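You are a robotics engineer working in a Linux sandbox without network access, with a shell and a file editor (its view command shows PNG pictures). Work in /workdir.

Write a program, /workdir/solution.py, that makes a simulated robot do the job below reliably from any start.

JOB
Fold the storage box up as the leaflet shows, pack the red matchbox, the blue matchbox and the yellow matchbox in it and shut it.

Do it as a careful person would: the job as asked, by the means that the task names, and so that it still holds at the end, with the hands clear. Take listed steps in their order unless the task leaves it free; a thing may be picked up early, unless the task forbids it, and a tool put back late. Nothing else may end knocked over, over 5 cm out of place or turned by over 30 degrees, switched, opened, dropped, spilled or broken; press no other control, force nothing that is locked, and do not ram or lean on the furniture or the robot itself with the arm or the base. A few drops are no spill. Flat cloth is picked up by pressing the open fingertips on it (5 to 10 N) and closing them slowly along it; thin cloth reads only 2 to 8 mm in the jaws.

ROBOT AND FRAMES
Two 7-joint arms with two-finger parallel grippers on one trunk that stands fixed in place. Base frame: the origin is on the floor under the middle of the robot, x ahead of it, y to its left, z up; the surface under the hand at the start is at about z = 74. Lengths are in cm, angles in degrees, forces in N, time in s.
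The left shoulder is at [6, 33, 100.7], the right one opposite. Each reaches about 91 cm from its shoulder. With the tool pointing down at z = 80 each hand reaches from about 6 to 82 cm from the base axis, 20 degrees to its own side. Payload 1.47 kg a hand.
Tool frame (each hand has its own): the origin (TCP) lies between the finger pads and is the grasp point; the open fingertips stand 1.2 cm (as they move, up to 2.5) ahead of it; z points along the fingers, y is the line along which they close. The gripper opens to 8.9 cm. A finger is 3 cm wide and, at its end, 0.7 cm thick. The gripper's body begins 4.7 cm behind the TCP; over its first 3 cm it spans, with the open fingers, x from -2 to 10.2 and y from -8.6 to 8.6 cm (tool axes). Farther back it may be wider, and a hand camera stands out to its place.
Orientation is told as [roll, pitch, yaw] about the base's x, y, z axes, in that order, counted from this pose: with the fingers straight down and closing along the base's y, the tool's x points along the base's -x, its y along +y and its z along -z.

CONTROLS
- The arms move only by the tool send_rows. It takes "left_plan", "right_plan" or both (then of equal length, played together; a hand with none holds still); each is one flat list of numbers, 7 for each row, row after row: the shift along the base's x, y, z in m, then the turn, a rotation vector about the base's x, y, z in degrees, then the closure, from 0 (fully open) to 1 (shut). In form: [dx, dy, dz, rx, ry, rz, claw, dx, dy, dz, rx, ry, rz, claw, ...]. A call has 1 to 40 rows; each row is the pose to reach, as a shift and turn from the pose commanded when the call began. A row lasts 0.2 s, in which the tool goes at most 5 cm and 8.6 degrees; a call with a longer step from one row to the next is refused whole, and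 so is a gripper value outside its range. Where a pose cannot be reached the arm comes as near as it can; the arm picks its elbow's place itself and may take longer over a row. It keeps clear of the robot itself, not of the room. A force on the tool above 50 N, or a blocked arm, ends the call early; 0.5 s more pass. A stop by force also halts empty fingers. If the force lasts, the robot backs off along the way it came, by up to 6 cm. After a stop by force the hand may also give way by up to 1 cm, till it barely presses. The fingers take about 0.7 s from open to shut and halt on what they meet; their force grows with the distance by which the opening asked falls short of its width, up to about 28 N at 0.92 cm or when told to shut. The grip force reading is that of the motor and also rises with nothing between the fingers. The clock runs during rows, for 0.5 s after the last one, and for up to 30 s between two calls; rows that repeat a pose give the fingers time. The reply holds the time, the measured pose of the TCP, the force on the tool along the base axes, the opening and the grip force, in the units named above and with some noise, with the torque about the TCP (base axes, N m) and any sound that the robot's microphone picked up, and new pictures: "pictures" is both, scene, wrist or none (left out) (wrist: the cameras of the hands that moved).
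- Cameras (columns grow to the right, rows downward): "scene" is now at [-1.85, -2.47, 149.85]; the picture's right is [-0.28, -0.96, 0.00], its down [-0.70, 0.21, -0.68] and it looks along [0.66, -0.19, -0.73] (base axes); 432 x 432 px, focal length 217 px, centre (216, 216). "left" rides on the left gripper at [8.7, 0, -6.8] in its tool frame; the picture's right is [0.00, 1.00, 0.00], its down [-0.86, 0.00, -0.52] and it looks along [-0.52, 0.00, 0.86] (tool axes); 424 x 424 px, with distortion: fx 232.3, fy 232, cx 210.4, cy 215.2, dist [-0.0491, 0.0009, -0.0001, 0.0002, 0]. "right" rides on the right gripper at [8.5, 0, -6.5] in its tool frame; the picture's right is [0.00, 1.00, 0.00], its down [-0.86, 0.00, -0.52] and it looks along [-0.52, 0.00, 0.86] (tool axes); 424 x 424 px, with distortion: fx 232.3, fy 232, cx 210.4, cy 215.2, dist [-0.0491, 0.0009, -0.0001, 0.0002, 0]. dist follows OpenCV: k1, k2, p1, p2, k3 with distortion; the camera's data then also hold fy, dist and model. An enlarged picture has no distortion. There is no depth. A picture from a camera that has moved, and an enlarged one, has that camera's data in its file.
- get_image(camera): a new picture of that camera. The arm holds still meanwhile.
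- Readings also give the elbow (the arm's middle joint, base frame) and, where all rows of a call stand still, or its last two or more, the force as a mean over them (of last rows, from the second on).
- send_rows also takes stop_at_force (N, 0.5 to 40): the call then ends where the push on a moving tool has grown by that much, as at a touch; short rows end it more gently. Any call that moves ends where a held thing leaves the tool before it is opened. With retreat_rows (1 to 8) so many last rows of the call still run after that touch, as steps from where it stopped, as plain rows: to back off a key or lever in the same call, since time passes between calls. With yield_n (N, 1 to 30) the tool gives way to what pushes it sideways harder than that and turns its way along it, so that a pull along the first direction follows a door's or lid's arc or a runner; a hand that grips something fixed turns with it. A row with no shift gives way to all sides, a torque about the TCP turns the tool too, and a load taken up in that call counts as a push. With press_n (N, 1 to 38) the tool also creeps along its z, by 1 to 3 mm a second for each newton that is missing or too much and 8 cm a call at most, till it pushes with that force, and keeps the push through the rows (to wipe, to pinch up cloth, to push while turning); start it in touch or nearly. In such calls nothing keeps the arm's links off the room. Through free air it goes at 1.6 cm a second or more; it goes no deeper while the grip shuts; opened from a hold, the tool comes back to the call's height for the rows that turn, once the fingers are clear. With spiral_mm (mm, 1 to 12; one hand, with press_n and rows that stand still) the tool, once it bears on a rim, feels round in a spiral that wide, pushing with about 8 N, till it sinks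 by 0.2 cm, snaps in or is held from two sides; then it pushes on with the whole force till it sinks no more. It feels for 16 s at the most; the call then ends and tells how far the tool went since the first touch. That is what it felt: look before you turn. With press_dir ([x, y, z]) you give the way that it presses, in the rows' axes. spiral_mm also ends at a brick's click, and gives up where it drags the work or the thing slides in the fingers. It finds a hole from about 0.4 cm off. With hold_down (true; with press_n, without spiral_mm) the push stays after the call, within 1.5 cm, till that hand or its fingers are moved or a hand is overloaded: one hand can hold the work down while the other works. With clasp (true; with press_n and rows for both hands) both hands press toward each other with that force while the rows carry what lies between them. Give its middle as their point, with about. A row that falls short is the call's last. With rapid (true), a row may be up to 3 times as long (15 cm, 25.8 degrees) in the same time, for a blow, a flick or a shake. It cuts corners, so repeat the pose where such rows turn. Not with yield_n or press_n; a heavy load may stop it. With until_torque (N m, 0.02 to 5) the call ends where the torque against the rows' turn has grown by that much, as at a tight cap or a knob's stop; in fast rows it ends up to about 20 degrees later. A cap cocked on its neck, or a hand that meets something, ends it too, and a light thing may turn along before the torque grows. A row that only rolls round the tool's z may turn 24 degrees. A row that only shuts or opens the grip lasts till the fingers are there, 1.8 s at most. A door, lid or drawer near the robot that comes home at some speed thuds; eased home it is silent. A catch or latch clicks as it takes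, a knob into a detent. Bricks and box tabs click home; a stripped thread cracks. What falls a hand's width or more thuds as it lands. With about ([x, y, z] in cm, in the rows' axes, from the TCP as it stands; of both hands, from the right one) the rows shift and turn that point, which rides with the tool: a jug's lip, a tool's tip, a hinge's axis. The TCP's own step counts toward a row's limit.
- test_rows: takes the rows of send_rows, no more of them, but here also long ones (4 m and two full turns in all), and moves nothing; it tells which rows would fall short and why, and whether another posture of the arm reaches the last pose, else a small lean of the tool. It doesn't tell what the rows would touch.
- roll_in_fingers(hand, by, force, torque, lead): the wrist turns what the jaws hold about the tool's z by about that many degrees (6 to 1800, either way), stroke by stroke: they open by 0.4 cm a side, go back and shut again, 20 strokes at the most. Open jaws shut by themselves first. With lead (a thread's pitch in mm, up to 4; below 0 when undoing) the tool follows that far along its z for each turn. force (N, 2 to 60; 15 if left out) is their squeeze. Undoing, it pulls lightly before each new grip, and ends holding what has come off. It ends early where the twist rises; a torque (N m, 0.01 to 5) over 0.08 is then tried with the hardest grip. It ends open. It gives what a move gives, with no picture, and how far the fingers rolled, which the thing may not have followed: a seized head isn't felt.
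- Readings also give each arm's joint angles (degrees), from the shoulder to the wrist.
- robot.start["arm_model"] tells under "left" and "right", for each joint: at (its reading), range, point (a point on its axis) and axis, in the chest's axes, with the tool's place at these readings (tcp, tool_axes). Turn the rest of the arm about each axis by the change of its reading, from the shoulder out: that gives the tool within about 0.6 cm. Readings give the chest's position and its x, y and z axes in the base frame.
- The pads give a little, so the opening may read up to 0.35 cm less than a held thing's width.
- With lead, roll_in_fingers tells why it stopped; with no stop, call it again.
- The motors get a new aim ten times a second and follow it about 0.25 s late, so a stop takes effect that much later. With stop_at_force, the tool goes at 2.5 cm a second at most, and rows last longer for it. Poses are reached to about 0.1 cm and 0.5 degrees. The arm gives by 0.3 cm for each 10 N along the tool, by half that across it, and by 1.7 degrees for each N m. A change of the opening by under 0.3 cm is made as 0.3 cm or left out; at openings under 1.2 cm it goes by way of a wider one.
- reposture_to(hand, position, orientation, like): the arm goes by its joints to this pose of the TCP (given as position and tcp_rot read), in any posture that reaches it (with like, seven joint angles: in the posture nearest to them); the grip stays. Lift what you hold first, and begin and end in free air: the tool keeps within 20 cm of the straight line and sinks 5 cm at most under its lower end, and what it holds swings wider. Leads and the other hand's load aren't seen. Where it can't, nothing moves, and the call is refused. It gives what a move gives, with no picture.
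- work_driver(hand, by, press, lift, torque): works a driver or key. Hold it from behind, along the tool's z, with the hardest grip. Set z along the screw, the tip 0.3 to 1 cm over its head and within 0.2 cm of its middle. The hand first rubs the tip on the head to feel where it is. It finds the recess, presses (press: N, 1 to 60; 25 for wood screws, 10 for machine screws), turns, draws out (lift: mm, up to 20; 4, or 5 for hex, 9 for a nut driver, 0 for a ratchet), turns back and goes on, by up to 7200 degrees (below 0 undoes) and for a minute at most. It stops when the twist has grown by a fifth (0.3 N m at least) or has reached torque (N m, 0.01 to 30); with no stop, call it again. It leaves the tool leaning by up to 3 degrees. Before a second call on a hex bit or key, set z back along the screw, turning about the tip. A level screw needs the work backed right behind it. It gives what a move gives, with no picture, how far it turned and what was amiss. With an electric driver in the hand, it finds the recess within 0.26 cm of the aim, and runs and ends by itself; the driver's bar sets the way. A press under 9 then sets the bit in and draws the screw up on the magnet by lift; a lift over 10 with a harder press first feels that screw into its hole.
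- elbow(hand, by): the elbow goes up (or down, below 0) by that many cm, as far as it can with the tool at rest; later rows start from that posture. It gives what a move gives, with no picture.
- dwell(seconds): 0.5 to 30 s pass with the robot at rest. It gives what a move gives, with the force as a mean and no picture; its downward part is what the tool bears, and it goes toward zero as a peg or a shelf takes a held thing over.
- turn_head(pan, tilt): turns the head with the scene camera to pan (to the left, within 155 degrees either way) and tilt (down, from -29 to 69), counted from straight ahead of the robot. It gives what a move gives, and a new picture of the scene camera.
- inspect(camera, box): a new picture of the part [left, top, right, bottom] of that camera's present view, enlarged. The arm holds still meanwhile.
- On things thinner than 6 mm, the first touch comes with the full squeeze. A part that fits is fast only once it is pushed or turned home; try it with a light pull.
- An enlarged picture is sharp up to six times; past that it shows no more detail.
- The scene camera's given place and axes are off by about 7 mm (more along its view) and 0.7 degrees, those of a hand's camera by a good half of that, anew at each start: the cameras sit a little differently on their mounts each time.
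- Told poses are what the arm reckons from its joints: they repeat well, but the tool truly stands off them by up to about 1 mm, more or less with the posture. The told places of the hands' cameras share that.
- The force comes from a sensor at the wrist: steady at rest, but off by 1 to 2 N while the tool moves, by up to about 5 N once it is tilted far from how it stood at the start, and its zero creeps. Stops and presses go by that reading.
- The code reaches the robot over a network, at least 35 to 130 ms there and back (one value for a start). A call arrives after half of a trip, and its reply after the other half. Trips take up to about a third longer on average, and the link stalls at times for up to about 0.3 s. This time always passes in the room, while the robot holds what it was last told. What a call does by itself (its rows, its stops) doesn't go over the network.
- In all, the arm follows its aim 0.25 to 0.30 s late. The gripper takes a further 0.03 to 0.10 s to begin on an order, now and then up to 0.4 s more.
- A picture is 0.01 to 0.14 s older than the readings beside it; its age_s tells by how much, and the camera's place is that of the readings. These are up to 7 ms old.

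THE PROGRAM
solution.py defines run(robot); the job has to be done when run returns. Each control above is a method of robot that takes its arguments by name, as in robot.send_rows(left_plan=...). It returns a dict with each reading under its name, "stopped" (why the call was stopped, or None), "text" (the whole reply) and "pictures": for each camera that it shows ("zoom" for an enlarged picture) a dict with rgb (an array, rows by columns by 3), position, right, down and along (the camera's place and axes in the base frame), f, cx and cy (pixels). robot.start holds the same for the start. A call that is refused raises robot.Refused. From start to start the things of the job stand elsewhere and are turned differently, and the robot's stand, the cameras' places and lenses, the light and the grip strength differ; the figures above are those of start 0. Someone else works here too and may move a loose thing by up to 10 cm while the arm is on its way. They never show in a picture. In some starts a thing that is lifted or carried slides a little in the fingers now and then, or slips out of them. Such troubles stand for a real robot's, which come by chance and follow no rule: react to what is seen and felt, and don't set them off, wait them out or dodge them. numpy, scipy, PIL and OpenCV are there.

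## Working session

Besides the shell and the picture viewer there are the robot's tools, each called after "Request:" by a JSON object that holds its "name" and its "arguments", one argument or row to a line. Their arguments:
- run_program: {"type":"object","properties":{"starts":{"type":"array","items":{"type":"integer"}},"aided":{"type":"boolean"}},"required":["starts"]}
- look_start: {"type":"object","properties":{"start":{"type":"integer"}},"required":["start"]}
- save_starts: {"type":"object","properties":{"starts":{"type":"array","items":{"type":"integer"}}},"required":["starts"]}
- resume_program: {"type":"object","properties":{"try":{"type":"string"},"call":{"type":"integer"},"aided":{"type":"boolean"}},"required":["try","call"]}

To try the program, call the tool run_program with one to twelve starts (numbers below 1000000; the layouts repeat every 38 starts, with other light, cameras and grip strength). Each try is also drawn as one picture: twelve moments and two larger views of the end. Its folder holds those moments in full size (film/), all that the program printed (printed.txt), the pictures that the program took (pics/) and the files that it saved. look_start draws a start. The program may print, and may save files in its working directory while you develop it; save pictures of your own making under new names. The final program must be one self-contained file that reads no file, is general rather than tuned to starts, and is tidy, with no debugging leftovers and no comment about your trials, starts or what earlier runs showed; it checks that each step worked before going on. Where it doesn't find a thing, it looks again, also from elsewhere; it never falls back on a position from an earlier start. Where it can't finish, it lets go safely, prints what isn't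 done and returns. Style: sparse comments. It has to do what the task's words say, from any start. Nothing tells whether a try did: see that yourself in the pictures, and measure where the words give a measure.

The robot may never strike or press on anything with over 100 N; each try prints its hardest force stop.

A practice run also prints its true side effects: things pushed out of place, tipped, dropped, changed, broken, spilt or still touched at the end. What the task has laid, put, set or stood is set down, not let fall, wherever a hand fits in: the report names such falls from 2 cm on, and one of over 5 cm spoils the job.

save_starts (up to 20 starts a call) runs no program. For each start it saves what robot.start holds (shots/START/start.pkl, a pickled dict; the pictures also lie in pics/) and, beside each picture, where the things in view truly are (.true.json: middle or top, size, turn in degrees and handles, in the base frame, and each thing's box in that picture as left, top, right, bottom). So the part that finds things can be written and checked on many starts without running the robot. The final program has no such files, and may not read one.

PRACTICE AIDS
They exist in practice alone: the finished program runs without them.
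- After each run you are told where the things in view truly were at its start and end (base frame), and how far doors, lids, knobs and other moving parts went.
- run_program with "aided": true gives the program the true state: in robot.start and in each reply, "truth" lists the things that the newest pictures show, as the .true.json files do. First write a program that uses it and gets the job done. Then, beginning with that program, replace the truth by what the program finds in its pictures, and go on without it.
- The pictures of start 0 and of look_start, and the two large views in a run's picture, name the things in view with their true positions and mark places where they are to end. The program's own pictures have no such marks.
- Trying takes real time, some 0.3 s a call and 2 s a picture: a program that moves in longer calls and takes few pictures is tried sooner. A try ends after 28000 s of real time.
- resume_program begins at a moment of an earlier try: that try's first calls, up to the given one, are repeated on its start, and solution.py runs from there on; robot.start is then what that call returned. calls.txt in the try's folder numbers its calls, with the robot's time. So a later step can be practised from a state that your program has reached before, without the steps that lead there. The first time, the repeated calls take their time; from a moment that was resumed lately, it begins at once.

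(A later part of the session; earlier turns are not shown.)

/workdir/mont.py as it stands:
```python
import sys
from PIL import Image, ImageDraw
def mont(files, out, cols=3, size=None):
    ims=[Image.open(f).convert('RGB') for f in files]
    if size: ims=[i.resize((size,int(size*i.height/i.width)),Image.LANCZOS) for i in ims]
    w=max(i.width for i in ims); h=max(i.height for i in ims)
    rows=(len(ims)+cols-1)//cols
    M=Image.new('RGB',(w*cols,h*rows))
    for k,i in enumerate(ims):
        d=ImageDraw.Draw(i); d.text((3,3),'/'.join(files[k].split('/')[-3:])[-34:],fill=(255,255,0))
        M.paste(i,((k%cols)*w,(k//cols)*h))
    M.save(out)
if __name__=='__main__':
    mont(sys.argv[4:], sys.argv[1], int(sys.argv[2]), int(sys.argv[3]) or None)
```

```bash
cd /workdir; cat solution.py | sed -n 900,1348p
```

```text
        start = shifted(at(0, 3.8), box.way(0, end * 1.7, 0))
        arms.go(hand, *[shifted(start, box.way(s * x, y, z)) for x, y, z in ((4, -3, 13), (3, 0, 7), (2, 0, 0))], start)
        arms.go(hand, at(0, 3.8), at(25, 3.7), at(50, 3.4), *[at(a) for a in (70, 90, 115, 140, most)], step=1.5, wait=4)
        arms.go(hand, at(140), at(110), at(80), shifted(at(80), box.way(s * 7, 0, 6)))

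    def back_ear(self, s):
        self.pinch(s)
        self.hold_lid(-s)
        self.let_go(s)
        self.rest(s, 0)
        self.ear(s, 1, 165)
        if s > 0:  # lifting the lid bends this wing into the side wall's way
            self.arms.go('right', *[slanted(self.box, 1, (x, y, 11.5)) for x, y in ((15, 2), (11, 2), (11, 5.4))], step=1.5, wait=5)
            self.arms.go('right', *[slanted(self.box, 1, (x, 2, 11.5)) for x in (11, 15)])
        self.free_lid(-s)

    def front_ear(self, s):
        self.rest(s, 0)
        self.pinch(-s, 14)
        self.lean_out(s)
        self.ear(s, -1, 162)
        self.let_go(-s)

    def outer_wall(self, s):
        arms, box, hand = self.arms, self.box, HAND[s]
        self.rest(s, 0)
        self.pinch(-s)
        self.guide(-s, front_grip(box, -s, 0, 0, 12, 3))
        self.lean_out(s)
        arms.go(hand, slanted(box, s, (22.5, -1.5, 1)), slanted(box, s, (17.5, -1.5, 1)), step=2)
        self.guide(-s, front_grip(box, -s, 0, 0, 0, 2))
        arms.go(hand, *[under_side(box, s, a, r) for a, r in ((25, 8.5), (45, 8.2), (65, 8), (78, 7), (87, 4.5))], step=1.5, wait=15)
        arms.go(hand, *[under_side(box, s, a, r) for a, r in ((75, 6), (55, 8), (35, 9), (30, 13))], step=3)
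        self.let_go(-s)

    def inner_wall(self, s):
        arms, box, hand = self.arms, self.box, HAND[s]
        first = self.angles.get(HAND[-s] + ' inner') != 90
        if first:  # the back wall has to be kept upright till one side is locked
            self.pinch(s)
            self.hold_lid(-s, HALF + 0.4)
            self.let_go(s)
        else:
            self.pinch(-s, 22)
        self.rest(s, 0)
        arms.go(hand, slanted(box, s, (22, -1.5, 7), 20), under_side(box, s, 28, 14), under_side(box, s, 22, 9))
        arms.go(hand, under_side(box, s, 45, 8.2), under_side(box, s, 65, 8), under_side(box, s, 78, 8.2, 4.2), step=1.5)
        arms.go(hand, *[rolling(box, s, a) for a in range(0, 111, 10)], step=0.6, swing=4)
        for angle, z, lean in ((130, 3, 15), (145, 2, 8), (155, 1.3, 4), (163, 1, 2), (171, 1, 1), (180, 1, 0)):
            arms.go(hand, closing(box, s, angle, z, lean), step=0.4, swing=4, wait=2)
        self.seat_tabs(s)
        arms.by(hand, (0, 0, 4))
        (self.free_lid if first else self.let_go)(-s)

    def clicked(self):
        """Whether both tabs of a wall have been heard to go home in this step."""
        return self.arms.clicks >= 2

    def seat_tabs(self, s):
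        """Squeezes the double wall's foot over the slots and presses on its top, till the tabs click."""
        arms, box, hand = self.arms, self.box, HAND[s]
        for lean in (None, -2, 0):
            if lean is not None:
                arms.go(hand, side_jaws(box, s, 7.1, 7.5, lean, 2.5), wait=2)
                if arms.by(hand, (0, 0, -6.3), step=0.5, stop_at_force=5):
                    return arms.by(hand, (0, 0, 4))
            arms.by(hand, width=0, wait=6)
            arms.by(hand, width=2.5, wait=3)
            arms.by(hand, (0, 0, 6.5))
            if not self.clicked():
                arms.go(hand, side_jaws(box, s, 8.2, 7, 0, 0, 5), wait=2)
                arms.by(hand, (0, 0, -2), step=0.2, stop_at_force=10)
                arms.by(hand, (0, 0, 3))
            if self.clicked():
                return

    def wing(self, s):
        arms, box, hand = self.arms, self.box, HAND[s]

        def at(angle):
            return behind_flap(box, s, 8.25, angle, 2.9, 8.9, 1, 55)

        start = slanted(box, s, (11.3, 8.5, 8.9), 55)
        self.rest(s, 0)
        self.pinch(-s)
        self.lean_out(s)
        arms.go(hand, shifted(start, box.way(s * 4.5, -6, 6)), shifted(start, box.way(s * 2.5, 0, 4)), start)
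        arms.go(hand, *[at(a) for a in (0, 25, 50, 70, 90, 115, 140, 162)], step=1.5)
        arms.dwell(8)
        arms.go(hand, at(130), at(100), at(80), shifted(at(80), box.way(s * 7, 0, 3)))
        self.let_go(-s)

    def tuck(self):
        arms, box = self.arms, self.box

        def at(bend, off=0.1):
            return on_tuck(box, 0, bend, 3.6, off, np.clip((bend - 90) / 12, -1, 1))

        start = at(0, 1.5)
        self.rest(1, 0)
        self.hold_lid(-1)
        arms.go('right', shifted(start, box.way(14, -5, 0)), shifted(start, box.way(10, 0, 0)), start)
        arms.go('right', *[at(a) for a in (0, 25, 50, 78, 90, 102, 118)], step=1.5, wait=3)
        arms.go('right', at(100), at(80), at(45), shifted(at(45), box.way(10, 0, 2)))
        self.free_lid(-1)

    def shut(self):
        arms, box = self.arms, self.box
        self.rest(1, 0)
        self.rest(-1, 270)
        arms.press('left', box.pose((-8.1 - 1.55 * cos(25), 0, 5.55 - sin(25)), (-25, 0), 270, 6), 12)
        start = on_lid(box, 0, 9.5, 1.5)
        arms.go('right', shifted(start, box.way(12, 0, 0)), start)
        arms.go('right', *[on_lid(box, a, 9.5) for a in (0, 15, 30, 45, 60, 72, 84)], step=2.5, wait=5)
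        arms.go('right', on_lid(box, 72, 9.5), on_lid(box, 58, 10.4), on_tuck(box, 58, 62, 0), step=2.5)
        for part in (((60, 63, 1.5), (62, 67, 2.9)), ((60, 85, 3),), ((55, 100, 3), (54, 112, 3)), ((61, 112, 3),), ((69, 109, 3),)):
            arms.go('right', *[on_tuck(box, *p) for p in part], step=1.5)
        arms.by('right', box.way(0, -2, 0.5))
        arms.go('right', raised(arms.pose['right'], 9.5), on_lid(box, 30, 9.5, 2.5))  # over the lid, even if it sprang back
        arms.go('right', *[on_lid(box, a, 9.5) for a in (35, 50, 65, 75, 84)], step=1.5)
        arms.by('right', (0, 0, -1.6), step=0.3, stop_at_force=12)
        arms.by('right', (0, 0, 8))
        arms.by('left', box.way(-4, 0, 9))

    def drag(self, goal):
        """One stroke with the open fingers pressed on the blank, which slips and follows by about half."""
        arms, box, pivot = self.arms, self.box, (0, 3.5, 0)
        way, spin = goal.origin - box.origin, np.clip(goal.turned - box.turned, -19, 19)
        way *= min(1, 5 / max(norm(way), 1e-6))
        after = Frame(*(box.origin + way)[:2], box.turned + spin)
        way = after.at(*pivot) - box.at(*pivot)
        start = shifted(box.pose(pivot, (0, 0), 90 - 0.8 * spin, OPEN), -0.55 * way)
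        start[3] -= 3 * max(stretch(start) + 2 - REACH, 0)
        self.travel(raised(start, 8), 0)
        if arms.twisted(1):
            arms.untwist(1, within_reach(raised(start, 28)))
        arms.press('right', start, 8, False)
        q, sway = arms.pose['right'], box.way(0, min(abs(spin) / 2, 3), 0)
        arms.go('right', *[q + vec(*(2.1 * way * t + sway * sin(720 * t)), 0, 0, 2.6 * spin * t, 0) for t in np.arange(1, 9) / 8],
                step=0.8, swing=6, press_n=8, press_dir=[0, 0, -1])
        arms.by('right', (0, 0, 4))
        self.box = after

    def bring(self, goal, near, straight):
        for _ in range(14):
            self.measure()
            off = abs(goal.at(-5.5, -HALF, 0) - self.box.at(-5.5, -HALF, 0))
            if off[0] < near and off[1] < near + 1 and abs(self.box.turned) < straight:
                return
            self.drag(goal)
        raise Trouble('the flat box could not be slid into place')

    def carry_box(self, goal):
        self.arms.go('right', resting(goal, 1, self.arms.pose['right'][5]))
        self.pinch(-1)
        self.guide(-1, front_grip(goal, -1), step=1.5, swing=3, wait=2)
        self.box = goal
        self.let_go(-1)


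class Packing(Bench):
    def reaches(self, *path):
        return 'short' not in self.robot.test_rows(**self.arms.plan('right', path))['text']

    def standing(self):
        return self.angles.get('back', 0) > 60

    def grips(self, colour, narrow=False):
        """Upright grips that keep the hand over the mat and clear of the other matchboxes and of the box."""
        (x, y, along), box, found = self.matchboxes[colour], self.box, []
        for quarter in range(-4, 5):
            yaw, size = wrap(along, 180) + 90 * quarter, MATCHBOX[1 - quarter % 2]
            q = vec(x, y, TABLE + 0.4, 0, 0, yaw, size + 2)
            if not -14 < yaw < 260 or narrow and quarter % 2 or stretch(q) > REACH:
                continue
            elbow = 5.3 + 0.37 * q[6]
            hand, fingers = ([q[:3] + tool_axes(q) @ (a, s * b, 0) for a, b in points for s in (1, -1)] for points in (
                ((10.9, 2.2), (1.5, elbow), (-1.5, elbow), (-5.5, 2.5)), [(a, q[6] / 2 + 1.0) for a in (-1.6, 0, 1.6)]))
            if any(p[1] > self.mat.left + 2 or p[0] > self.mat.back + 4 for p in hand):
                continue
            if self.standing() and any(abs(box.local(p)[0]) < 14 and abs(box.local(p)[1]) < 8 for p in hand + fingers):
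                continue
            if all(gap_to(m, p) > 0.3 for c, m in self.matchboxes.items() if c != colour for p in fingers):
                found.append((abs(yaw - (0 if narrow else 70)) + 60 * (quarter % 2) + 6 * max(bearing(q) + 8 - yaw, 0), q))
        return [q for _, q in sorted(found, key=lambda f: f[0])]

    def slide(self, colour, q, way):
        """Draws a matchbox the given way under the fingertips, which touch it at q."""
        arms = self.arms
        way = way * min(1, 9 / norm(way))
        self.travel(shifted(q, (*0.6 * way[:2], 7)), 24 if self.standing() else 14)
        arms.go('right', raised(q, 3))
        if arms.go('right', raised(q, -0.8), step=0.2, stop_at_force=1.5):
            arms.by('right', press_n=3, press_dir=[0, 0, -1], wait=2)
            arms.by('right', way * 1.08, step=0.6, press_n=3, press_dir=[0, 0, -1])
            self.matchboxes[colour][:2] += way[:2]
        arms.by('right', (0, 0, 2))
        arms.by('right', -7 * tool_axes(q)[:, 2])

    def draw_out(self, colour):
        """Slides a matchbox toward open ground, the hand leaning away from the box or from the mat's borders."""
        mat, box = self.mat, self.box
        start = vec(*self.matchboxes[colour][:2], TABLE + MATCHBOX[2])
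        p = box.local(start)
        if self.standing() and abs(p[0]) < 24 and abs(p[1]) < 16:
            return self.slide(colour, touching(box.pose(p, 24 * p[:2] / norm(p[:2]))), box.way(9 if p[0] > -9 else -9, 0, 0))
        goal = vec(min(start[0], mat.back - 6), min(start[1], mat.left - 5.5), start[2])
        while stretch(vec(*goal, 0, 0, 0, 0)) > REACH - 2.5 or norm(goal - start) < 3:
            goal[0] -= 0.5
        if start[0] > mat.back + 6.5 and start[1] > mat.left - 4:  # straight out of the gap between the leaflets
            goal[:2] = mat.back, mat.left + 1.5
            way = np.clip(np.degrees(np.arctan2(*(start - goal)[1::-1])) + 8, 0, 30)
            postures = [(*-lean * heading(way)[:2], 180 + way) for lean in (38, 45, 52)]
        elif start[0] > mat.back - 5.5 or start[1] < mat.left - 15:
            postures = [(*-30 * heading(yaw)[:2], yaw) for yaw in (60, 45, 30)]
        else:
            postures = [(-lean, -40 + lean / 4, 180) for lean in (0, 8, 16, 24, 30)]
        postures += [(-lean, -lean, 225) for lean in (30, 34, 38)]
        poses = [touching(vec(*start, *posture, 0)) for posture in postures]
        self.slide(colour, next((q for q in poses if stretch(q) < REACH), min(poses, key=stretch)), goal - start)

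    def take(self, colour, narrow=False):
        """Grips the matchbox where it is seen last thing; returns its size between the fingers."""
        arms = self.arms
        for attempt in range(12):
            grips = [q for q in self.grips(colour, narrow) if self.reaches(raised(q, 7), q)]
            if grips:
                q, before = grips[0], self.matchboxes[colour]
                if narrow:
                    q = vec(*q[:2], TABLE + 1.0, -LEAN * cos(q[5]), -LEAN * sin(q[5]), *q[5:])
                self.make_way(q)
                self.travel(raised(q, 5), 24 if attempt else 16)
                seen = self.spot(self.view(), colour, before, 4)
                change = self.matchboxes[colour] - before
                if seen and norm(change[:2]) < 1.2 and abs(wrap(change[2], 180)) < 12:
                    q += (*change[:2], 0, 0, 0, wrap(change[2], 180), 0)
                    if self.close_on(q):
                        return q[6] - 2
            else:
                self.locate(colour)
                if not any(self.reaches(raised(q, 7), q) for q in self.grips(colour, narrow)):
                    self.draw_out(colour)
            self.locate(colour)
        raise Trouble('the %s matchbox could not be gripped' % colour)

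    def close_on(self, q):
        arms, size = self.arms, q[6] - 2
        arms.go('right', raised(q, 2.2))
        if not arms.go('right', q, step=0.5, stop_at_force=6):
            arms.by('right', width=size - 0.6, wait=4)
            if self.holds(size):
                return True
            arms.by('right', width=size + 2, wait=2)
        arms.by('right', (0, 0, 5))
        return False

    def holds(self, size):
        return size - 0.45 < self.arms.width('right') < size + 0.35

    def carry(self, colour, size, *path):
        """Tells whether the matchbox came along; if not, looks where it lies."""
        arms = self.arms
        for q in (raised(arms.pose['right'], 2.4), *path):
            arms.go('right', q, step=3, until_lost=True)
            if not self.holds(size):
                self.matchboxes[colour][:2] = arms.pose['right'][:2]
                arms.by('right', width=size + 0.5, wait=2)
                arms.by('right', (0, 0, 8))
                self.locate(colour)
                return False
        return True

    def set_down(self, q, size, room):
        arms = self.arms
        arms.go('right', raised(q, -0.6), step=0.25, stop_at_force=3)
        arms.by('right', width=size + room, wait=3)

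    def park(self, colour, place):
        arms = self.arms
        for _ in range(4):
            size = self.take(colour)
            q = arms.pose['right']
            yaw = min((a for a in range(0, 181, 90) if (a % 180 == 0) == (size < 4.5)), key=lambda a: abs(a - q[5]))
            goal = vec(*place, q[2], 0, 0, yaw, q[6])
            side = vec(q[0], min(q[1], self.mat.left - 14), q[2] + 2.4, *q[3:])
            if self.carry(colour, size, side, raised(goal, 2.4)):
                self.set_down(goal, size, 2)
                arms.by('right', (0, 0, 5))
                if not self.spot(self.view(), colour, place, 4):
                    self.locate(colour)
                return
        raise Trouble('the %s matchbox keeps slipping' % colour)

    def slot(self):
        """X, Y and the height of a free place in the box; failing that, the top of a matchbox."""
        def room(x):
            rim = [self.box.at(x + a, -0.4 + b, 0) for a in (-2.5, 0, 2.5) for b in (-2.7, -1.3, 0, 1.3, 2.7)]
            return min([gap_to(self.matchboxes[c], p) for c in self.packed for p in rim] + [1])

        x = next((x for x in (-4.6, 4.6) if room(x) > 0.3), max(np.arange(-4.6, 4.7, 0.1), key=room))
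        if room(x) > -0.25:
            return x, -0.4, 0
        x, y, _ = min((self.box.local(vec(*self.matchboxes[c][:2], 0)) for c in self.packed), key=lambda p: abs(p[1]))
        return np.clip(x, -4.6, 4.6), np.clip(y, -1.5, 0.3), MATCHBOX[2]

    def put_in(self, colour):
        arms, box = self.arms, self.box
        self.rest(1, 0)
        size = self.take(colour, True)
        q, (x, y, z) = arms.pose['right'], self.slot()
        s = np.sign(box.local(q[:3])[0])
        goal = box.pose((x, y, z + q[2] - TABLE + THICK + abs(x) / 25), (-1.3 * x, -LEAN), 0, q[6])
        beside = box.pose((19 * s, -2, 3.4), (0, -LEAN), 0, q[6])
        if self.carry(colour, size, beside, shifted(beside, box.way(-5 * s, 0, 4.4)), shifted(goal, box.way(0, -0.8, 6.6 - z)),
                      shifted(goal, box.way(0, -0.3, 2.2))):
            self.set_down(goal, size, 0.5)
            arms.by('right', box.way(0, -1, 8), step=2)
            self.matchboxes[colour] = vec(*goal[:2], box.turned)

    def pack(self, colour):
        """Puts the matchbox in, till it is seen inside and clear of where the wings and the tuck go down."""
        for _ in range(7):
            x, y, along = self.matchboxes[colour]
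            p, skew = self.box.local(vec(x, y, TABLE + THICK + MATCHBOX[2])), along - self.box.turned
            half = abs(vec((sin(skew), cos(skew)), (cos(skew), sin(skew)))) @ MATCHBOX[:2] / 2
            way = np.clip(p[:2], half - (7.3, 4.6), (7.3, 9) - half) - p[:2]
            if abs(p[0]) > 8 or abs(p[1]) > HALF:
                self.put_in(colour)
            elif way.any():
                q = self.box.pose((p[0], min(p[1], 0.6), p[2] + 0.2), (-p[0], -LEAN))
                self.slide(colour, q, self.box.way(*(way + 0.5 * np.sign(way)), 0))
            else:
                self.packed.append(colour)
                return
            view = self.look()
            for c in self.packed:
                self.spot(view, c, self.box.origin, 6)
            if not self.spot(view, colour, self.matchboxes[colour], 8):
                self.locate(colour)
        raise Trouble('the %s matchbox did not come to lie in the box' % colour)


class Job(Folding, Packing):
    def work_place(self):
        """Where both hands reach the box and the left one stays clear of the things beside the mat."""
        mat = self.mat
        turned = np.clip(5 + 0.48 * (47 - mat.edge), 5, 15)
        x = max(mat.edge + 6.2 + 8.6 * sin(turned), 36.5)
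        return Frame(x, min(-26 - 0.38 * (54 - x), mat.left - 21), turned)

    def clear_mat(self):
        """Sets the matchboxes aside on the right, those last that have to be slid out first."""
        x, y, _ = self.work_place().origin
        for sliding in (False, True):
            colours = sorted(set(COLOURS) - set(self.parked), key=lambda c: self.matchboxes[c][1])
            if sliding and colours:
                self.bring(Frame(max(self.mat.edge + 8.5, 34), self.mat.left - 24, 0), 2, 8)
            for colour in colours:
                if sliding or self.grips(colour):
                    self.park(colour, (x + 12 - 8 * len(self.parked), y - 37))
                    self.parked.append(colour)

    def attempt(self, step):
        """Tells whether the step ran through; if not, both hands let go."""
        try:
            step()
            return True
        except (Trouble, self.robot.Refused) as trouble:
            print('Letting go because %s.' % trouble)
        for hand in HAND.values():
            try:
                self.arms.draw_back(hand)
            except (Trouble, self.robot.Refused) as trouble:
                print('Not clear yet because %s.' % trouble)
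        return False

    def persist(self, step):
        """Gives a step that fails a second go, after a new look at the box."""
        self.arms.clicks = 0
        return self.attempt(step) or (self.mat is None or self.attempt(self.look)) and self.attempt(step)

    def fold(self, step, expected, slack):
        """Repeats the step till the folds are seen to stand within slack degrees of what is expected."""
        for _ in range(3):
            self.move_box()
            self.attempt(step)
            self.look(expected)
            if all(self.angles[name] > angle - slack for name, angle in expected.items()):
                return
        raise Trouble('the fold does not stay')

    def raise_front(self):
        """The front wall is raised from below, where it overhangs the table's edge."""
        mat = self.mat
        self.bring(Frame(mat.edge + np.interp(mat.edge, (22, 36), (8.3, 6.5)), max(mat.left - 16, -23.5), 0), 0.5, 4)
        self.front_wall()

    def move_box(self):
        """Takes the box by its front wall, where that stands free, to the work place."""
        if self.angles.get('front', 0) < 74 or self.angles.get('lid', 0) > 10:
            return
        goal = self.work_place()
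        for _ in range(4):
            if norm(self.box.origin - goal.origin) < 2 and abs(self.box.turned - goal.turned) < 3.5:
                return
            self.attempt(partial(self.carry_box, goal))
            self.look()
        raise Trouble('the box could not be moved')

    def lock(self, s):
        """Repeats the roll till both tabs have clicked; a wall that isn't locked may stand or spring out again."""
        def assume(**parts):
            self.angles.update({HAND[s] + ' ' + part.replace('_', ' '): angle for part, angle in parts.items()})

        for _ in range(3):
            if not self.clicked():
                self.move_box()
                self.attempt(partial(self.inner_wall, s))
            assume(outer=90, top=90, inner=90, front_ear=90, back_ear=90)
            if self.clicked():
                return self.look()
            if not self.attempt(self.look):
                assume(outer=46, top=58, inner=38)
                self.look()
        raise Trouble('the tabs do not go into their slots')

    def steps(self):
        def fold(name, step, s, angle, slack):
            return 'fold the ' + name, lambda: self.fold(lambda: step(*s), {name: angle}, slack)

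        return [('find the things', self.survey), ('set the matchboxes aside', self.clear_mat),
                fold('front', self.raise_front, (), 86, 12), fold('back', self.back_wall, (), 82, 12),
                *[fold(HAND[s] + ' back ear', self.back_ear, (s,), 85, 16) for s in (-1, 1)],
                *[fold(HAND[s] + ' front ear', self.front_ear, (s,), 86, 16) for s in (-1, 1)],
                *[fold(HAND[s] + ' outer', self.outer_wall, (s,), 47, 18) for s in (1, -1)],
                *[('lock the %s wall' % HAND[s], partial(self.lock, s)) for s in (-1, 1)],
                *[('pack the %s matchbox' % colour, partial(self.pack, colour)) for colour in COLOURS],
                fold('right wing', self.wing, (1,), 92, 8), fold('tuck', self.tuck, (), 62, 12), fold('left wing', self.wing, (-1,), 92, 8),
                ('shut the lid', partial(self.fold, self.shut, {'lid': 96, 'tuck': 82}, 7))]


def run(robot):
    job = Job(robot)
    steps = job.steps()
    for k, (_, step) in enumerate(steps):
        if not job.persist(step):
            print('Not done: %s.' % ', '.join(name for name, _ in steps[k:]))
            return
    print('The box is folded, packed and shut.')
```

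```bash
cd /workdir; head -5 runs/084_start150/calls.txt | cut -c1-200; cut -c1-90 runs/084_start150/calls.txt | awk '{printf "%s | ", $0; if (NR%4==0) print ""}' | head -60; ls runs/084_start150/pics | grep png | tr '\n' ' '
```

```text
1 0.8 s send_rows
2 2.8 s reposture_to
3 5.6 s send_rows
4 5.7 s get_image
5 11.3 s send_rows
1 0.8 s send_rows | 2 2.8 s reposture_to | 3 5.6 s send_rows | 4 5.7 s get_image | 
5 11.3 s send_rows | 6 11.4 s get_image | 7 14.9 s send_rows | 8 15.1 s get_image | 
9 16.4 s test_rows | 10 16.6 s test_rows | 11 16.7 s test_rows | 12 20.0 s send_rows | 
13 20.2 s get_image | 14 23.8 s send_rows | 15 23.9 s get_image | 16 24.2 s test_rows | 
17 24.3 s test_rows | 18 24.5 s test_rows | 19 27.8 s send_rows | 20 27.9 s get_image | 
21 28.9 s send_rows | 22 30.6 s send_rows | 23 32.5 s send_rows | 24 33.4 s send_rows | 
25 34.3 s send_rows | 26 36.4 s send_rows | 27 39.6 s send_rows | 28 41.3 s send_rows | 
29 42.4 s send_rows | 30 42.5 s get_image | 31 42.8 s test_rows | 32 43.0 s test_rows | 
33 43.1 s test_rows | 34 48.0 s send_rows | 35 48.2 s get_image | 36 49.3 s send_rows | 
37 51.0 s send_rows | 38 53.0 s send_rows | 39 53.9 s send_rows | 40 55.0 s send_rows | 
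41 59.3 s send_rows | 42 62.5 s send_rows | 43 64.2 s send_rows | 44 65.3 s send_rows | 
45 65.4 s get_image | 46 69.0 s send_rows | 47 69.2 s get_image | 48 71.7 s send_rows | 
49 73.0 s send_rows | 50 74.7 s send_rows | 51 76.2 s send_rows | 52 77.5 s send_rows | 
53 81.2 s send_rows | 54 82.5 s send_rows | 55 86.8 s send_rows | 56 89.3 s send_rows | 
57 92.2 s send_rows | 58 95.5 s send_rows | 59 95.6 s get_image | 60 99.1 s send_rows | 
61 102.4 s send_rows | 62 102.5 s get_image | 63 105.0 s send_rows | 64 106.3 s send_rows | 
65 108.0 s send_rows | 66 109.5 s send_rows | 67 110.8 s send_rows | 68 118.7 s send_rows | 
69 119.6 s send_rows | 70 122.4 s send_rows | 71 122.6 s get_image | 72 124.5 s send_rows | 
73 126.1 s reposture_to | 74 128.6 s send_rows | 75 128.8 s get_image | 76 131.8 s send_rows | 
77 133.0 s send_rows | 78 137.0 s send_rows | 79 138.3 s send_rows | 80 141.8 s send_rows | 
81 142.9 s send_rows | 82 144.0 s send_rows | 83 146.7 s send_rows | 84 146.8 s get_image | 
85 147.1 s test_rows | 86 150.6 s send_rows | 87 150.7 s get_image | 88 151.7 s send_rows | 
89 153.4 s send_rows | 90 155.3 s send_rows | 91 156.2 s send_rows | 92 157.7 s send_rows | 
93 162.1 s send_rows | 94 165.3 s send_rows | 95 167.0 s send_rows | 96 168.1 s send_rows | 
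97 168.2 s get_image | 98 173.2 s send_rows | 99 173.4 s get_image | 100 176.3 s send_rows | 
101 178.1 s send_rows | 102 180.8 s reposture_to | 103 183.1 s send_rows | 104 184.8 s send_rows | 
105 186.2 s send_rows | 106 187.5 s send_rows | 107 192.2 s send_rows | 108 193.1 s send_rows | 
109 194.0 s send_rows | 110 196.3 s send_rows | 111 196.4 s get_image | 112 199.2 s send_rows | 
113 200.5 s send_rows | 114 202.2 s send_rows | 115 203.6 s send_rows | 116 204.9 s send_rows | 
117 207.2 s send_rows | 118 208.3 s send_rows | 119 210.4 s send_rows | 120 210.5 s get_image | 
121 213.3 s send_rows | 122 215.2 s send_rows | 123 217.3 s send_rows | 124 218.6 s send_rows | 
125 224.6 s reposture_to | 126 225.8 s send_rows | 127 227.9 s send_rows | 128 229.6 s send_rows | 
129 231.1 s send_rows | 130 232.4 s send_rows | 131 235.6 s send_rows | 132 237.9 s send_rows | 
133 241.6 s send_rows | 134 254.3 s dwell | 135 256.2 s send_rows | 136 258.3 s send_rows | 
137 259.6 s send_rows | 138 264.1 s reposture_to | 139 265.4 s send_rows | 140 266.7 s send_rows | 
141 267.6 s send_rows | 142 269.5 s send_rows | 143 272.0 s send_rows | 144 272.1 s get_image | 
145 275.7 s send_rows | 146 277.4 s send_rows | 147 278.3 s send_rows | 148 279.6 s send_rows | 
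149 283.0 s reposture_to | 150 284.5 s send_rows | 151 286.9 s send_rows | 152 289.4 s send_rows | 
153 291.4 s send_rows | 154 294.5 s send_rows | 155 296.0 s send_rows | 156 297.3 s send_rows | 
157 299.3 s send_rows | 158 300.2 s send_rows | 159 302.6 s send_rows | 160 302.7 s get_image | 
161 305.2 s send_rows | 162 306.1 s send_rows | 163 309.2 s send_rows | 164 311.6 s send_rows | 
165 314.1 s send_rows | 166 316.0 s send_rows | 167 316.9 s send_rows | 168 317.8 s send_rows | 
169 320.1 s send_rows | 170 321.8 s send_rows | 171 323.2 s send_rows | 172 324.5 s send_rows | 
173 330.0 s send_rows | 174 332.6 s send_rows | 175 335.3 s send_rows | 176 337.4 s send_rows | 
177 339.1 s send_rows | 178 340.6 s send_rows | 179 341.9 s send_rows | 180 343.4 s send_rows | 
181 345.3 s send_rows | 182 347.3 s send_rows | 183 350.4 s send_rows | 184 353.9 s send_rows | 
185 358.4 s send_rows | 186 360.3 s send_rows | 187 361.5 s send_rows | 188 363.2 s send_rows | 
189 364.9 s send_rows | 190 366.4 s send_rows | 191 367.7 s send_rows | 192 371.2 s send_rows | 
193 372.8 s send_rows | 194 385.4 s dwell | 195 388.8 s send_rows | 196 389.9 s send_rows | 
197 390.8 s send_rows | 198 392.3 s send_rows | 199 394.0 s send_rows | 200 396.3 s send_rows | 
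201 396.4 s get_image | 202 401.2 s send_rows | 203 402.1 s send_rows | 204 403.0 s send_rows | 
205 405.5 s send_rows | 206 408.0 s send_rows | 207 409.9 s send_rows | 208 410.8 s send_rows | 
209 413.9 s send_rows | 210 416.2 s send_rows | 211 419.0 s send_rows | 212 420.5 s send_rows | 
213 421.7 s send_rows | 214 424.4 s send_rows | 215 426.5 s send_rows | 216 432.7 s reposture_to | 
217 434.0 s send_rows | 218 437.1 s send_rows | 219 441.4 s send_rows | 220 443.9 s send_rows | 
221 445.6 s send_rows | 222 446.9 s send_rows | 223 449.3 s send_rows | 224 450.8 s send_rows | 
225 454.1 s send_rows | 226 454.2 s get_image | 227 457.6 s send_rows | 228 458.5 s send_rows | 
229 461.6 s send_rows | 230 464.0 s send_rows | 231 466.5 s send_rows | 232 468.6 s send_rows | 
233 469.5 s send_rows | 234 470.8 s send_rows | 235 476.8 s reposture_to | 236 478.1 s send_rows | 
237 480.4 s send_rows | 238 483.1 s send_rows | 239 484.5 s send_rows | 240 485.6 s send_rows | 
000_left.png 000_right.png 000_scene.png 005_right.png 008_right.png 010_right.png 016_right.png 019_right.png 024_right.png 037_right.png 043_right.png 056_right.png 058_right.png 075_right.png 079_right.png 090_right.png 095_right.png 106_right.png 110_right.png 121_right.png 124_right.png 138_right.png 148_right.png 177_right.png 195_right.png 240_right.png 267_right.png 297_right.png 312_right.png 333_right.png 354_right.png 376_right.png 399_right.png 439_right.png 473_right.png 480_right.png 496_right.png 503_right.png 519_right.png 526_right.png 541_right.png 561_right.png 578_right.png 603_right.png 633_right.png 
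```

```bash
cd /workdir; for s in 150 149 148 151; do echo == $s; python - <<E
L=[l.split() for l in open('runs/084_start$s/calls.txt')]
last=0;out=[]
for l in L:
    if l[3]=='get_image':
        out.append('%s(%s:+%d)'%(l[0],l[1].split('.')[0],int(l[0])-last)); last=int(l[0])
print(' '.join(out))
E
done
```

```text
== 150
4(5:+4) 6(11:+2) 8(15:+2) 13(20:+5) 15(23:+2) 20(27:+5) 30(42:+10) 35(48:+5) 45(65:+10) 47(69:+2) 59(95:+12) 62(102:+3) 71(122:+9) 75(128:+4) 84(146:+9) 87(150:+3) 97(168:+10) 99(173:+2) 111(196:+12) 120(210:+9) 144(272:+24) 160(302:+16) 201(396:+41) 226(454:+25) 253(514:+27) 267(538:+14) 287(584:+20) 307(627:+20) 327(666:+20) 349(716:+22) 387(796:+38) 420(855:+33) 427(864:+7) 442(888:+15) 449(895:+7) 464(918:+15) 471(926:+7) 486(949:+15) 505(989:+19) 521(1019:+16) 545(1079:+24) 575(1128:+30)
== 149
4(5:+4) 14(18:+10) 16(21:+2) 21(26:+5) 31(42:+10) 33(47:+2) 42(68:+9) 44(71:+2) 47(73:+3) 52(76:+5) 62(94:+10) 64(100:+2) 73(126:+9) 75(127:+2) 84(144:+9) 89(148:+5) 99(166:+10) 101(170:+2) 110(190:+9) 131(245:+21) 145(272:+14) 186(364:+41) 211(418:+25) 238(477:+27) 261(527:+23) 281(566:+20) 301(603:+20) 326(658:+25) 366(738:+40) 398(803:+32) 405(810:+7) 420(835:+15) 427(842:+7) 445(874:+18) 452(882:+7) 470(915:+18) 489(956:+19) 505(986:+16) 529(1044:+24) 559(1092:+30)
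== 148
4(5:+4) 6(11:+2) 8(14:+2) 10(18:+2) 19(37:+9) 28(56:+9) 30(59:+2) 39(86:+9) 44(90:+5) 54(104:+10) 56(110:+2) 65(127:+9) 70(131:+5) 80(149:+10) 82(154:+2) 91(174:+9) 96(177:+5) 106(194:+10) 108(197:+2) 120(224:+12) 129(239:+9) 138(253:+9) 159(305:+21) 173(328:+14) 214(418:+41) 239(473:+25) 266(530:+27) 286(572:+20) 306(612:+20) 326(648:+20) 348(694:+22) 387(773:+39) 416(832:+29) 423(840:+7) 438(864:+15) 445(871:+7) 463(900:+18) 470(907:+7) 485(929:+15) 504(968:+19) 523(1003:+19) 547(1060:+24) 577(1105:+30)
== 151
4(5:+4) 6(10:+2) 8(13:+2) 13(19:+5) 23(34:+10) 25(38:+2) 37(59:+12) 39(62:+2) 48(83:+9) 50(85:+2) 59(106:+9) 62(109:+3) 72(126:+10) 74(132:+2) 83(151:+9) 85(152:+2) 94(167:+9) 97(170:+3) 107(187:+10) 109(191:+2) 121(213:+12) 130(228:+9) 151(281:+21) 168(317:+17) 211(412:+43) 236(466:+25) 263(524:+27) 283(568:+20) 302(607:+19) 322(644:+20) 342(679:+20) 364(729:+22) 405(816:+41) 434(875:+29) 441(883:+7) 456(907:+15) 463(915:+7) 478(937:+15) 485(944:+7) 500(965:+15) 519(1006:+19) 535(1034:+16) 559(1091:+24) 589(1140:+30)
```

```bash
cd /workdir; python mont.py tmp/end84.png 4 320 $(for s in 140 141 142 143 144 145 146 147 148 149 150 151; do ls runs/084_start$s/pics/*_right.png | tail -1; done)
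```

```text
(no output)
```

View /workdir/tmp/end84.png

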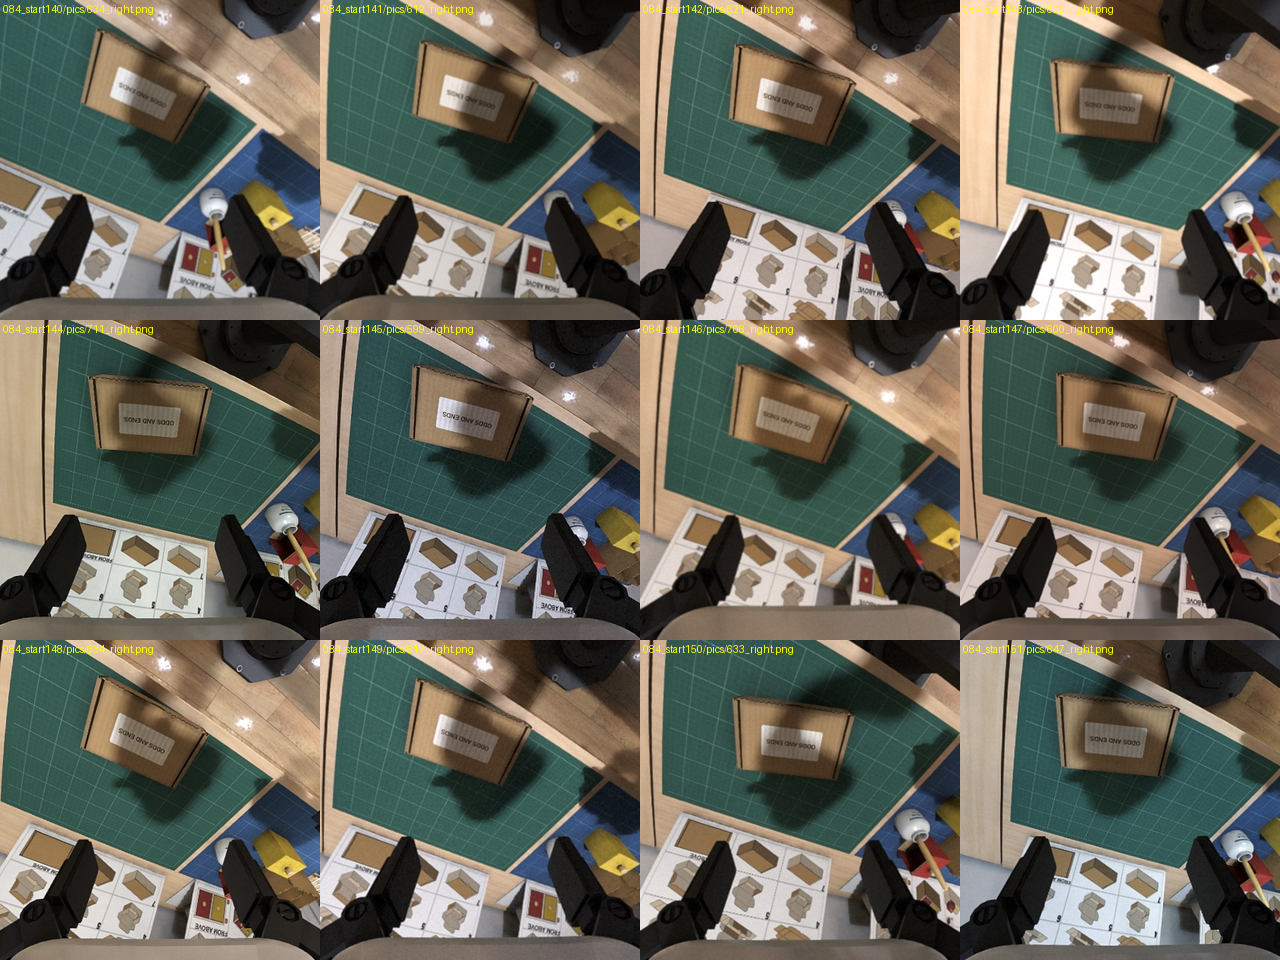

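```bash
cd /workdir; sed -n 253,268p runs/084_start150/calls.txt; cat src/t5.py | head -60; cat mk.sh; cat src/y_aid.py | head -120
```

```text
253 514.3 s get_image
254 518.5 s send_rows
255 519.5 s send_rows
256 520.4 s send_rows
257 521.3 s send_rows
258 523.8 s send_rows
259 526.3 s send_rows
260 528.2 s send_rows
261 529.7 s send_rows
262 531.2 s send_rows
263 532.4 s send_rows
264 534.3 s send_rows
265 536.0 s send_rows
266 538.3 s send_rows
267 538.5 s get_image
268 542.0 s send_rows
def run(robot):
    spy, job = begin(robot, ('082_start36', 72)); spy.n = 102; spy.tag = 'front'; watch(spy, job)
    for h, yaw in (('left', 0), ('right', 40)):
        job.arms.pose[h][5:] = yaw, job.arms.width(h); job.arms.sync(h)
    job.box = Frame(29.5, -27.9, -4)
    print(job.arms.pose, job.arms.last['right_joint angles'])
    job.rest(1)
    print(job.persist(job.steps()[2][1]))
    mark(spy, 'end', 3)
#!/bin/sh
cat src/[a-e]*_*.py src/x_dbg.py "$@" > solution.py
SABOTAGE = None
TAGS = 'survey park front back beL beR feL feR outR outL inL inR pack1 pack2 pack3 wingR tuck wingL shut'.split()
def watch(spy, job):
    view, measure, spot = job.view, job.measure, job.spot
    def saved():
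        v = view()
        pickle.dump(dict(tag=spy.tag, pics=[v.picture], truth=dict(spy.truth), angles=spy.angles(spy.n), mount=job.mount, gains=job.gains, box=freeze(job.box), known=dict(job.angles), expected=spy.__dict__.get('expected')), open('look_%03d.pkl' % spy.n, 'wb'))
        return v
    def measured(expected=None):
        n = spy.n; spy.expected = expected
        try: return measure(expected)
        finally:
            spy.expected = None
            if 'storage box' in spy.truth:
                t, A = spy.frame(), spy.angles(n)
                spy.tell('@', spy.n, spy.tag, 'box', job.box.origin[:2].round(1), '%.0f' % job.box.turned, 'err', (job.box.origin - t.origin)[:2].round(1), '%.0f' % (job.box.turned - t.turned),
                         ' '.join('%s=%.0f/%s' % (SHORT[k], a, '%.0f' % A[SHORT[k]] if SHORT[k] in A else '?') for k, a in job.angles.items()))
    def spotted(v, colour, near, half):
        ok = spot(v, colour, near, half); t = spy.truth.get(colour + ' matchbox')
        if t: spy.tell('@', spy.n, spy.tag, 'spot', colour, ok, 'true', t['centre'], t['yaw'], t['tilt'], *(['err', (job.matchboxes[colour][:2] - t['centre'][:2]).round(2), '%.0f' % wrap(job.matchboxes[colour][2] - t['yaw'], 180)] if ok else []))
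        return ok
    job.view, job.measure, job.spot = saved, measured, spotted
def run(robot):
    state = STATE and min(STATE, key=lambda s: norm(pickle.load(open('/workdir/runs/%s/state_%d.pkl' % s, 'rb'))['pose']['right'][:2] - robot.start['right_position'][:2]))
    spy, job = begin(robot, state); watch(spy, job)
    cap = SABOTAGE and SABOTAGE[0]; shut = job.shut; real = on_tuck; calls = []
    def spoilt():
        calls.append(1)
        if cap and len(calls) == 1:
            print('sabotage', cap); shut.__func__.__globals__['on_tuck'] = lambda b, a, bend, *r: real(b, a, min(bend, cap), *r)
        try: shut()
        finally: shut.__func__.__globals__['on_tuck'] = real
    job.shut = spoilt
    steps = job.steps(); attempt = job.attempt
    def logged(step):
        def inner():
            try: step()
            except (Trouble, robot.Refused): print('!', spy.n, spy.tag, end=' '); spy.tell('!!', traceback.format_exc()); raise
        return attempt(inner)
    job.attempt = logged
    for k in range(spy.step, TAGS.index(TO) + 1):
        mark(spy, TAGS[k], k)
        if not job.persist(steps[k][1]):
            print('STOP', spy.n, TAGS[k])
            if job.box: spy.snap()
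            break
        if k == 0 and 'glue pot' in spy.truth:
            x, y = spy.truth['glue pot']['centre'][:2]; m = job.mat
            spy.tell('@ mat err', (vec(m.edge, m.back, m.left, m.right) - (x - 21.5, x + 17.5, y - 6.2, y - 56.5)).round(1), 'mount', job.mount, 'gains', job.gains, 'box', (job.box.origin - spy.frame().origin).round(2), job.box.turned - spy.frame().turned,
                     *[(c, (job.matchboxes[c][:2] - spy.truth[c + ' matchbox']['centre'][:2]).round(1)) for c in COLOURS if c + ' matchbox' in spy.truth])
    mark(spy, 'end', k + 1); print('end', spy.n, TAGS[k], 't%.0f' % job.arms.last['t'])
```

```bash
cd /workdir; python mont.py tmp/s150.png 3 424 runs/084_start150/pics/{297,312,333}_right.png; cat runs/084_start150/pics/297_right.json | head -c 900; echo; ls runs/083_start36; cat src/x_dbg.py
```

```text
{"position": [29.66, -34.81, 106.74], "right": [-0.388, 0.9216, -0.006], "down": [0.7537, 0.321, 0.5735], "along": [0.5305, 0.218, -0.8192], "f": 232.3, "cx": 210.4, "cy": 215.2, "fy": 232.0, "dist": [-0.0491, 0.0009, -0.0001, 0.0002, 0], "model": "radial", "age_s": 0.052}
calls.txt
film
film.png
joints.pkl
look_105.pkl
look_122.pkl
look_131.pkl
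look_155.pkl
pics
poses.pkl
printed.txt
solution.py
state_156.pkl
trace.txt


import pickle, os, time, traceback
np.set_printoptions(precision=2, suppress=True, linewidth=200)
KNOWN = ('t:', 'left_', 'right_', 'chest', 'head pan')
NAMES = dict(FW='front', BW='back', L='lid', TF='tuck', **{h[0].upper() + k: h + ' ' + v for h in ('left', 'right') for k, v in dict(FE='front ear', BE='back ear', OW='outer', WT='top', IW='inner', LW='wing').items()})
SHORT = {v: k for k, v in NAMES.items()}
def extra(r): return " ".join(l.replace("the force on the tool changed by as much as was asked; the commanded pose now lies on the row's line, as far along as the tool got", "touch") for l in r["text"].split("\n") if not l.startswith(KNOWN) and "joints allow" not in l and "stops so far" not in l)[:260]
def short(n): return ''.join(w[0] for w in n[12:].split()).upper()
class Spy:
    def __init__(s, robot, n=0):
        s.r, s.n, s.start, s.Refused, s.truth, s.log, s.seen, s.tag = robot, n, robot.start, robot.Refused, {}, [], {}, ''
        s.out = open('trace.txt', 'w'); s.job = None; s.joints = []; s.note(robot.start)
    def note(s, r):
        for t in r.get('truth', []) or []: s.truth[t['name']] = t; s.seen[t['name']] = s.n
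    def tell(s, *a): s.out.write(' '.join(map(str, a)) + '\n'); s.out.flush()
    def __getattr__(s, name):
        f = getattr(s.r, name)
        def call(**kw):
            s.n += 1; r = f(**kw); s.note(r); e = extra(r)
            if name == 'send_rows':
                h = 'left' if 'left_plan' in kw else 'right'
                F = s.job.box if s.job and s.job.box else Frame(0, 0, 90)
                ax = Rotation.from_euler('xyz', r[h + '_tcp_rot'], degrees=True).as_matrix() @ DOWN
                tip = r[h + '_position'] + ax[:, 2] * tip_ahead(r[h + '_grip_width'])
                s.tell('%d %s t%.0f %s tip%s F%s w%.2f %s' % (s.n, s.tag, r['t'], h[0], F.local(tip).round(1), (r[h + '_wrist_force'] @ F.axes).round(1), r[h + '_grip_width'], s.news() + e[-90:]))
                s.joints.append((s.n, s.tag, h, r[h + '_joint angles'], r[h + '_elbow'], tip, ax))
                if e.strip() and not e.endswith('touch') and 'left the tool' not in e: s.tell('!!', s.n, s.tag, h[0], e)
            if name == 'reposture_to': s.tell('%d %s t%.0f reposture %s %s %s' % (s.n, s.tag, r['t'], kw['hand'], r[kw['hand'] + '_joint angles'], e))
            return r
        return call
    def angles(s, since=0): return {short(k): t['now'] for k, t in s.truth.items() if 'now' in t and k.startswith('storage box') and s.seen[k] >= since}
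    def news(s):
        a = s.angles(); t = s.truth.get('storage box'); old = s.__dict__.setdefault('old', {})
        if t: a.update(x=t['centre'][0] * 5, y=t['centre'][1] * 5, yaw=t['yaw'] + 90, tilt=t['tilt'])
        d = {k: v for k, v in a.items() if abs(v - old.get(k, 0)) > .9}; old.update(d)
        out = ' '.join('%s=%.1f' % (k, v / 5) if k in 'xy' else '%s=%.0f' % (k, v) for k, v in d.items()) + ' '
        for c in COLOURS:
            t = s.truth.get(c + ' matchbox')
            if t:
                v = vec(*t['centre'], t['yaw'] / 20, t['tilt'] / 20)
                if norm(v - old.get(c, 0)) > .25: old[c] = v; out += '%s%s/%.0f/%.0f ' % (c[0], t['centre'], t['yaw'], t['tilt'])
        return out
    def frame(s):
        t = s.truth['storage box']; return Frame(t['centre'][0], t['centre'][1], t['yaw'] + 90)
    def snap(s, c=None, half=42):
        pic = SCENE; c = s.job.box.origin + vec(2, 0, 3) if c is None else c
        d = c - pic['position']; z = d @ pic['along']
        u, v = pic['cx'] + pic['f'] * (d @ pic['right']) / z, pic['cy'] + pic['f'] * (d @ pic['down']) / z
        return s.inspect(camera='scene', box=[int(u - half), int(v - half), int(u - half) + 2 * half, int(v - half) + 2 * half])
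SCENE = {}
def freeze(v): return ('F', *v.origin[:2], v.turned) if isinstance(v, Frame) else v
def thaw(v): return Frame(*v[1:]) if isinstance(v, tuple) and len(v) == 4 and isinstance(v[0], str) and v[0] == 'F' else v
def begin(robot, state=None):
    spy = Spy(robot); job = Job(spy); spy.job = job
    if state:
        d = pickle.load(open('/workdir/runs/%s/state_%d.pkl' % state, 'rb')); spy.n = state[1]; spy.step = d.pop('step')
        SCENE.update(d.pop('scene')); spy.truth.update({**d.pop('truth'), **spy.truth}); spy.seen = {k: 0 for k in spy.truth}; job.arms.pose = d.pop('pose')
        for k, v in d.items(): setattr(job, k, thaw(v))
    else: spy.step = 0; SCENE.update({k: v for k, v in robot.start['pictures']['scene'].items() if k != 'rgb'})
    rows = job.arms.rows
    def logged(hand, path, *a):
        out = rows(hand, path, *a); spy.log += [(spy.n + 1, spy.tag, hand, q) for q in out]; return out
    job.arms.rows = logged
    return spy, job
def mark(spy, tag, step):
    job = spy.job; spy.tag = tag
    d = {k: freeze(v) for k, v in vars(job).items() if k not in ('robot', 'arms') and not callable(v)}
    pickle.dump(dict(d, pose=job.arms.pose, scene=SCENE, truth=spy.truth, step=step), open('state_%d.pkl' % spy.n, 'wb'))
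    pickle.dump(spy.joints, open('joints.pkl', 'wb')); pickle.dump(spy.log, open('poses.pkl', 'wb'))
    spy.tell('#', spy.n, tag, 't%.0f' % job.arms.last['t'])
def midway(robot, runs):
    """Resumes inside a step: runs = [(folder, call)]."""
    def last(run, call):
        J = [j for j in pickle.load(open('/workdir/runs/%s/joints.pkl' % run, 'rb')) if j[0] <= call and j[2] == 'right']
        return norm(vec(*J[-1][3]) - robot.start['right_joint angles'])
    run, call = min(runs, key=lambda r: last(*r))
    n = max(k for k in (int(f[6:-4]) for f in os.listdir('/workdir/runs/' + run) if f.startswith('state_')) if k <= call)
    spy, job = begin(robot, (run, n)); spy.n = call; spy.tag = TAGS[spy.step]
    for k, tag, hand, q in pickle.load(open('/workdir/runs/%s/poses.pkl' % run, 'rb')):
        if k <= call: job.arms.pose[hand] = q
    watch(spy, job)
    return spy, job
```

View /workdir/tmp/s150.png

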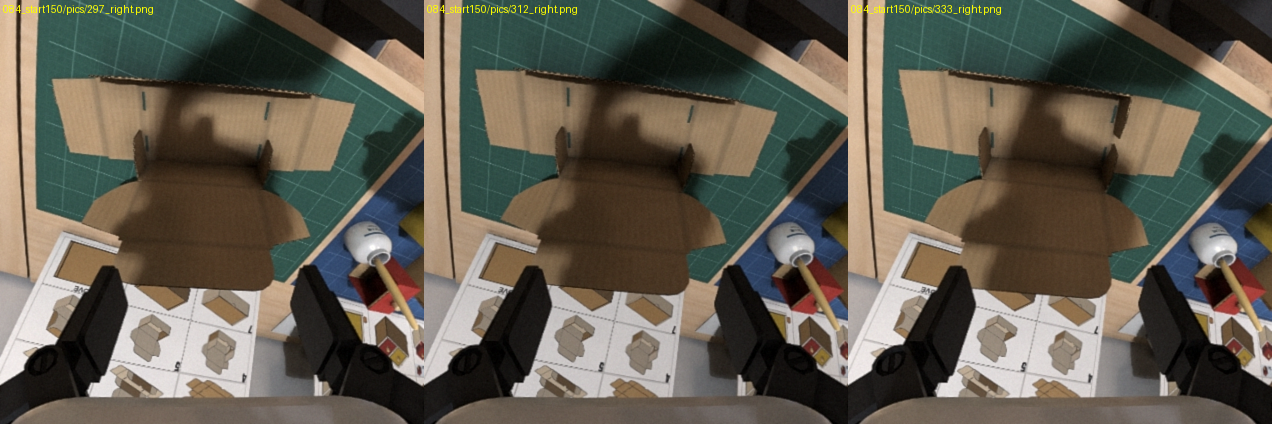

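```bash
cd /workdir; python - <<E
L=[l.split() for l in open('runs/084_start150/calls.txt')]
for a,b in ((253,267),(267,287)):
    print([(L[i][0],round(float(L[i][1])-float(L[i-1][1]),1)) for i in range(a,b)])
E
grep -h " feL " runs/081_start36/trace.txt runs/08*_start37/trace.txt 2>/dev/null | head -40; ls runs | grep -E "^0(7|8)" | tr '\n' ' '
```

```text
[('254', 4.2), ('255', 1.0), ('256', 0.9), ('257', 0.9), ('258', 2.5), ('259', 2.5), ('260', 1.9), ('261', 1.5), ('262', 1.5), ('263', 1.2), ('264', 1.9), ('265', 1.7), ('266', 2.3), ('267', 0.2)]
[('268', 3.5), ('269', 0.9), ('270', 1.3), ('271', 6.3), ('272', 2.1), ('273', 0.9), ('274', 3.1), ('275', 2.1), ('276', 2.5), ('277', 2.0), ('278', 2.9), ('279', 2.5), ('280', 4.1), ('281', 1.9), ('282', 1.5), ('283', 1.1), ('284', 1.7), ('285', 1.8), ('286', 3.3), ('287', 0.1)]
070_start23 070_start25 070_start28 071_start4 072_start4 073_start4 074_start4 075_start4 076_start39 076_start44 076_start48 076_start50 076_start51 076_start52 076_start53 076_start56 076_start61 076_start63 076_start66 076_start67 077_start52 078_start52 079_start50 080_start50 081_start30 081_start31 081_start32 081_start33 081_start34 081_start35 081_start36 081_start37 081_start77 081_start79 081_start85 081_start88 082_start32 082_start36 083_start36 084_start140 084_start141 084_start142 084_start143 084_start144 084_start145 084_start146 084_start147 084_start148 084_start149 084_start150 084_start151 
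```

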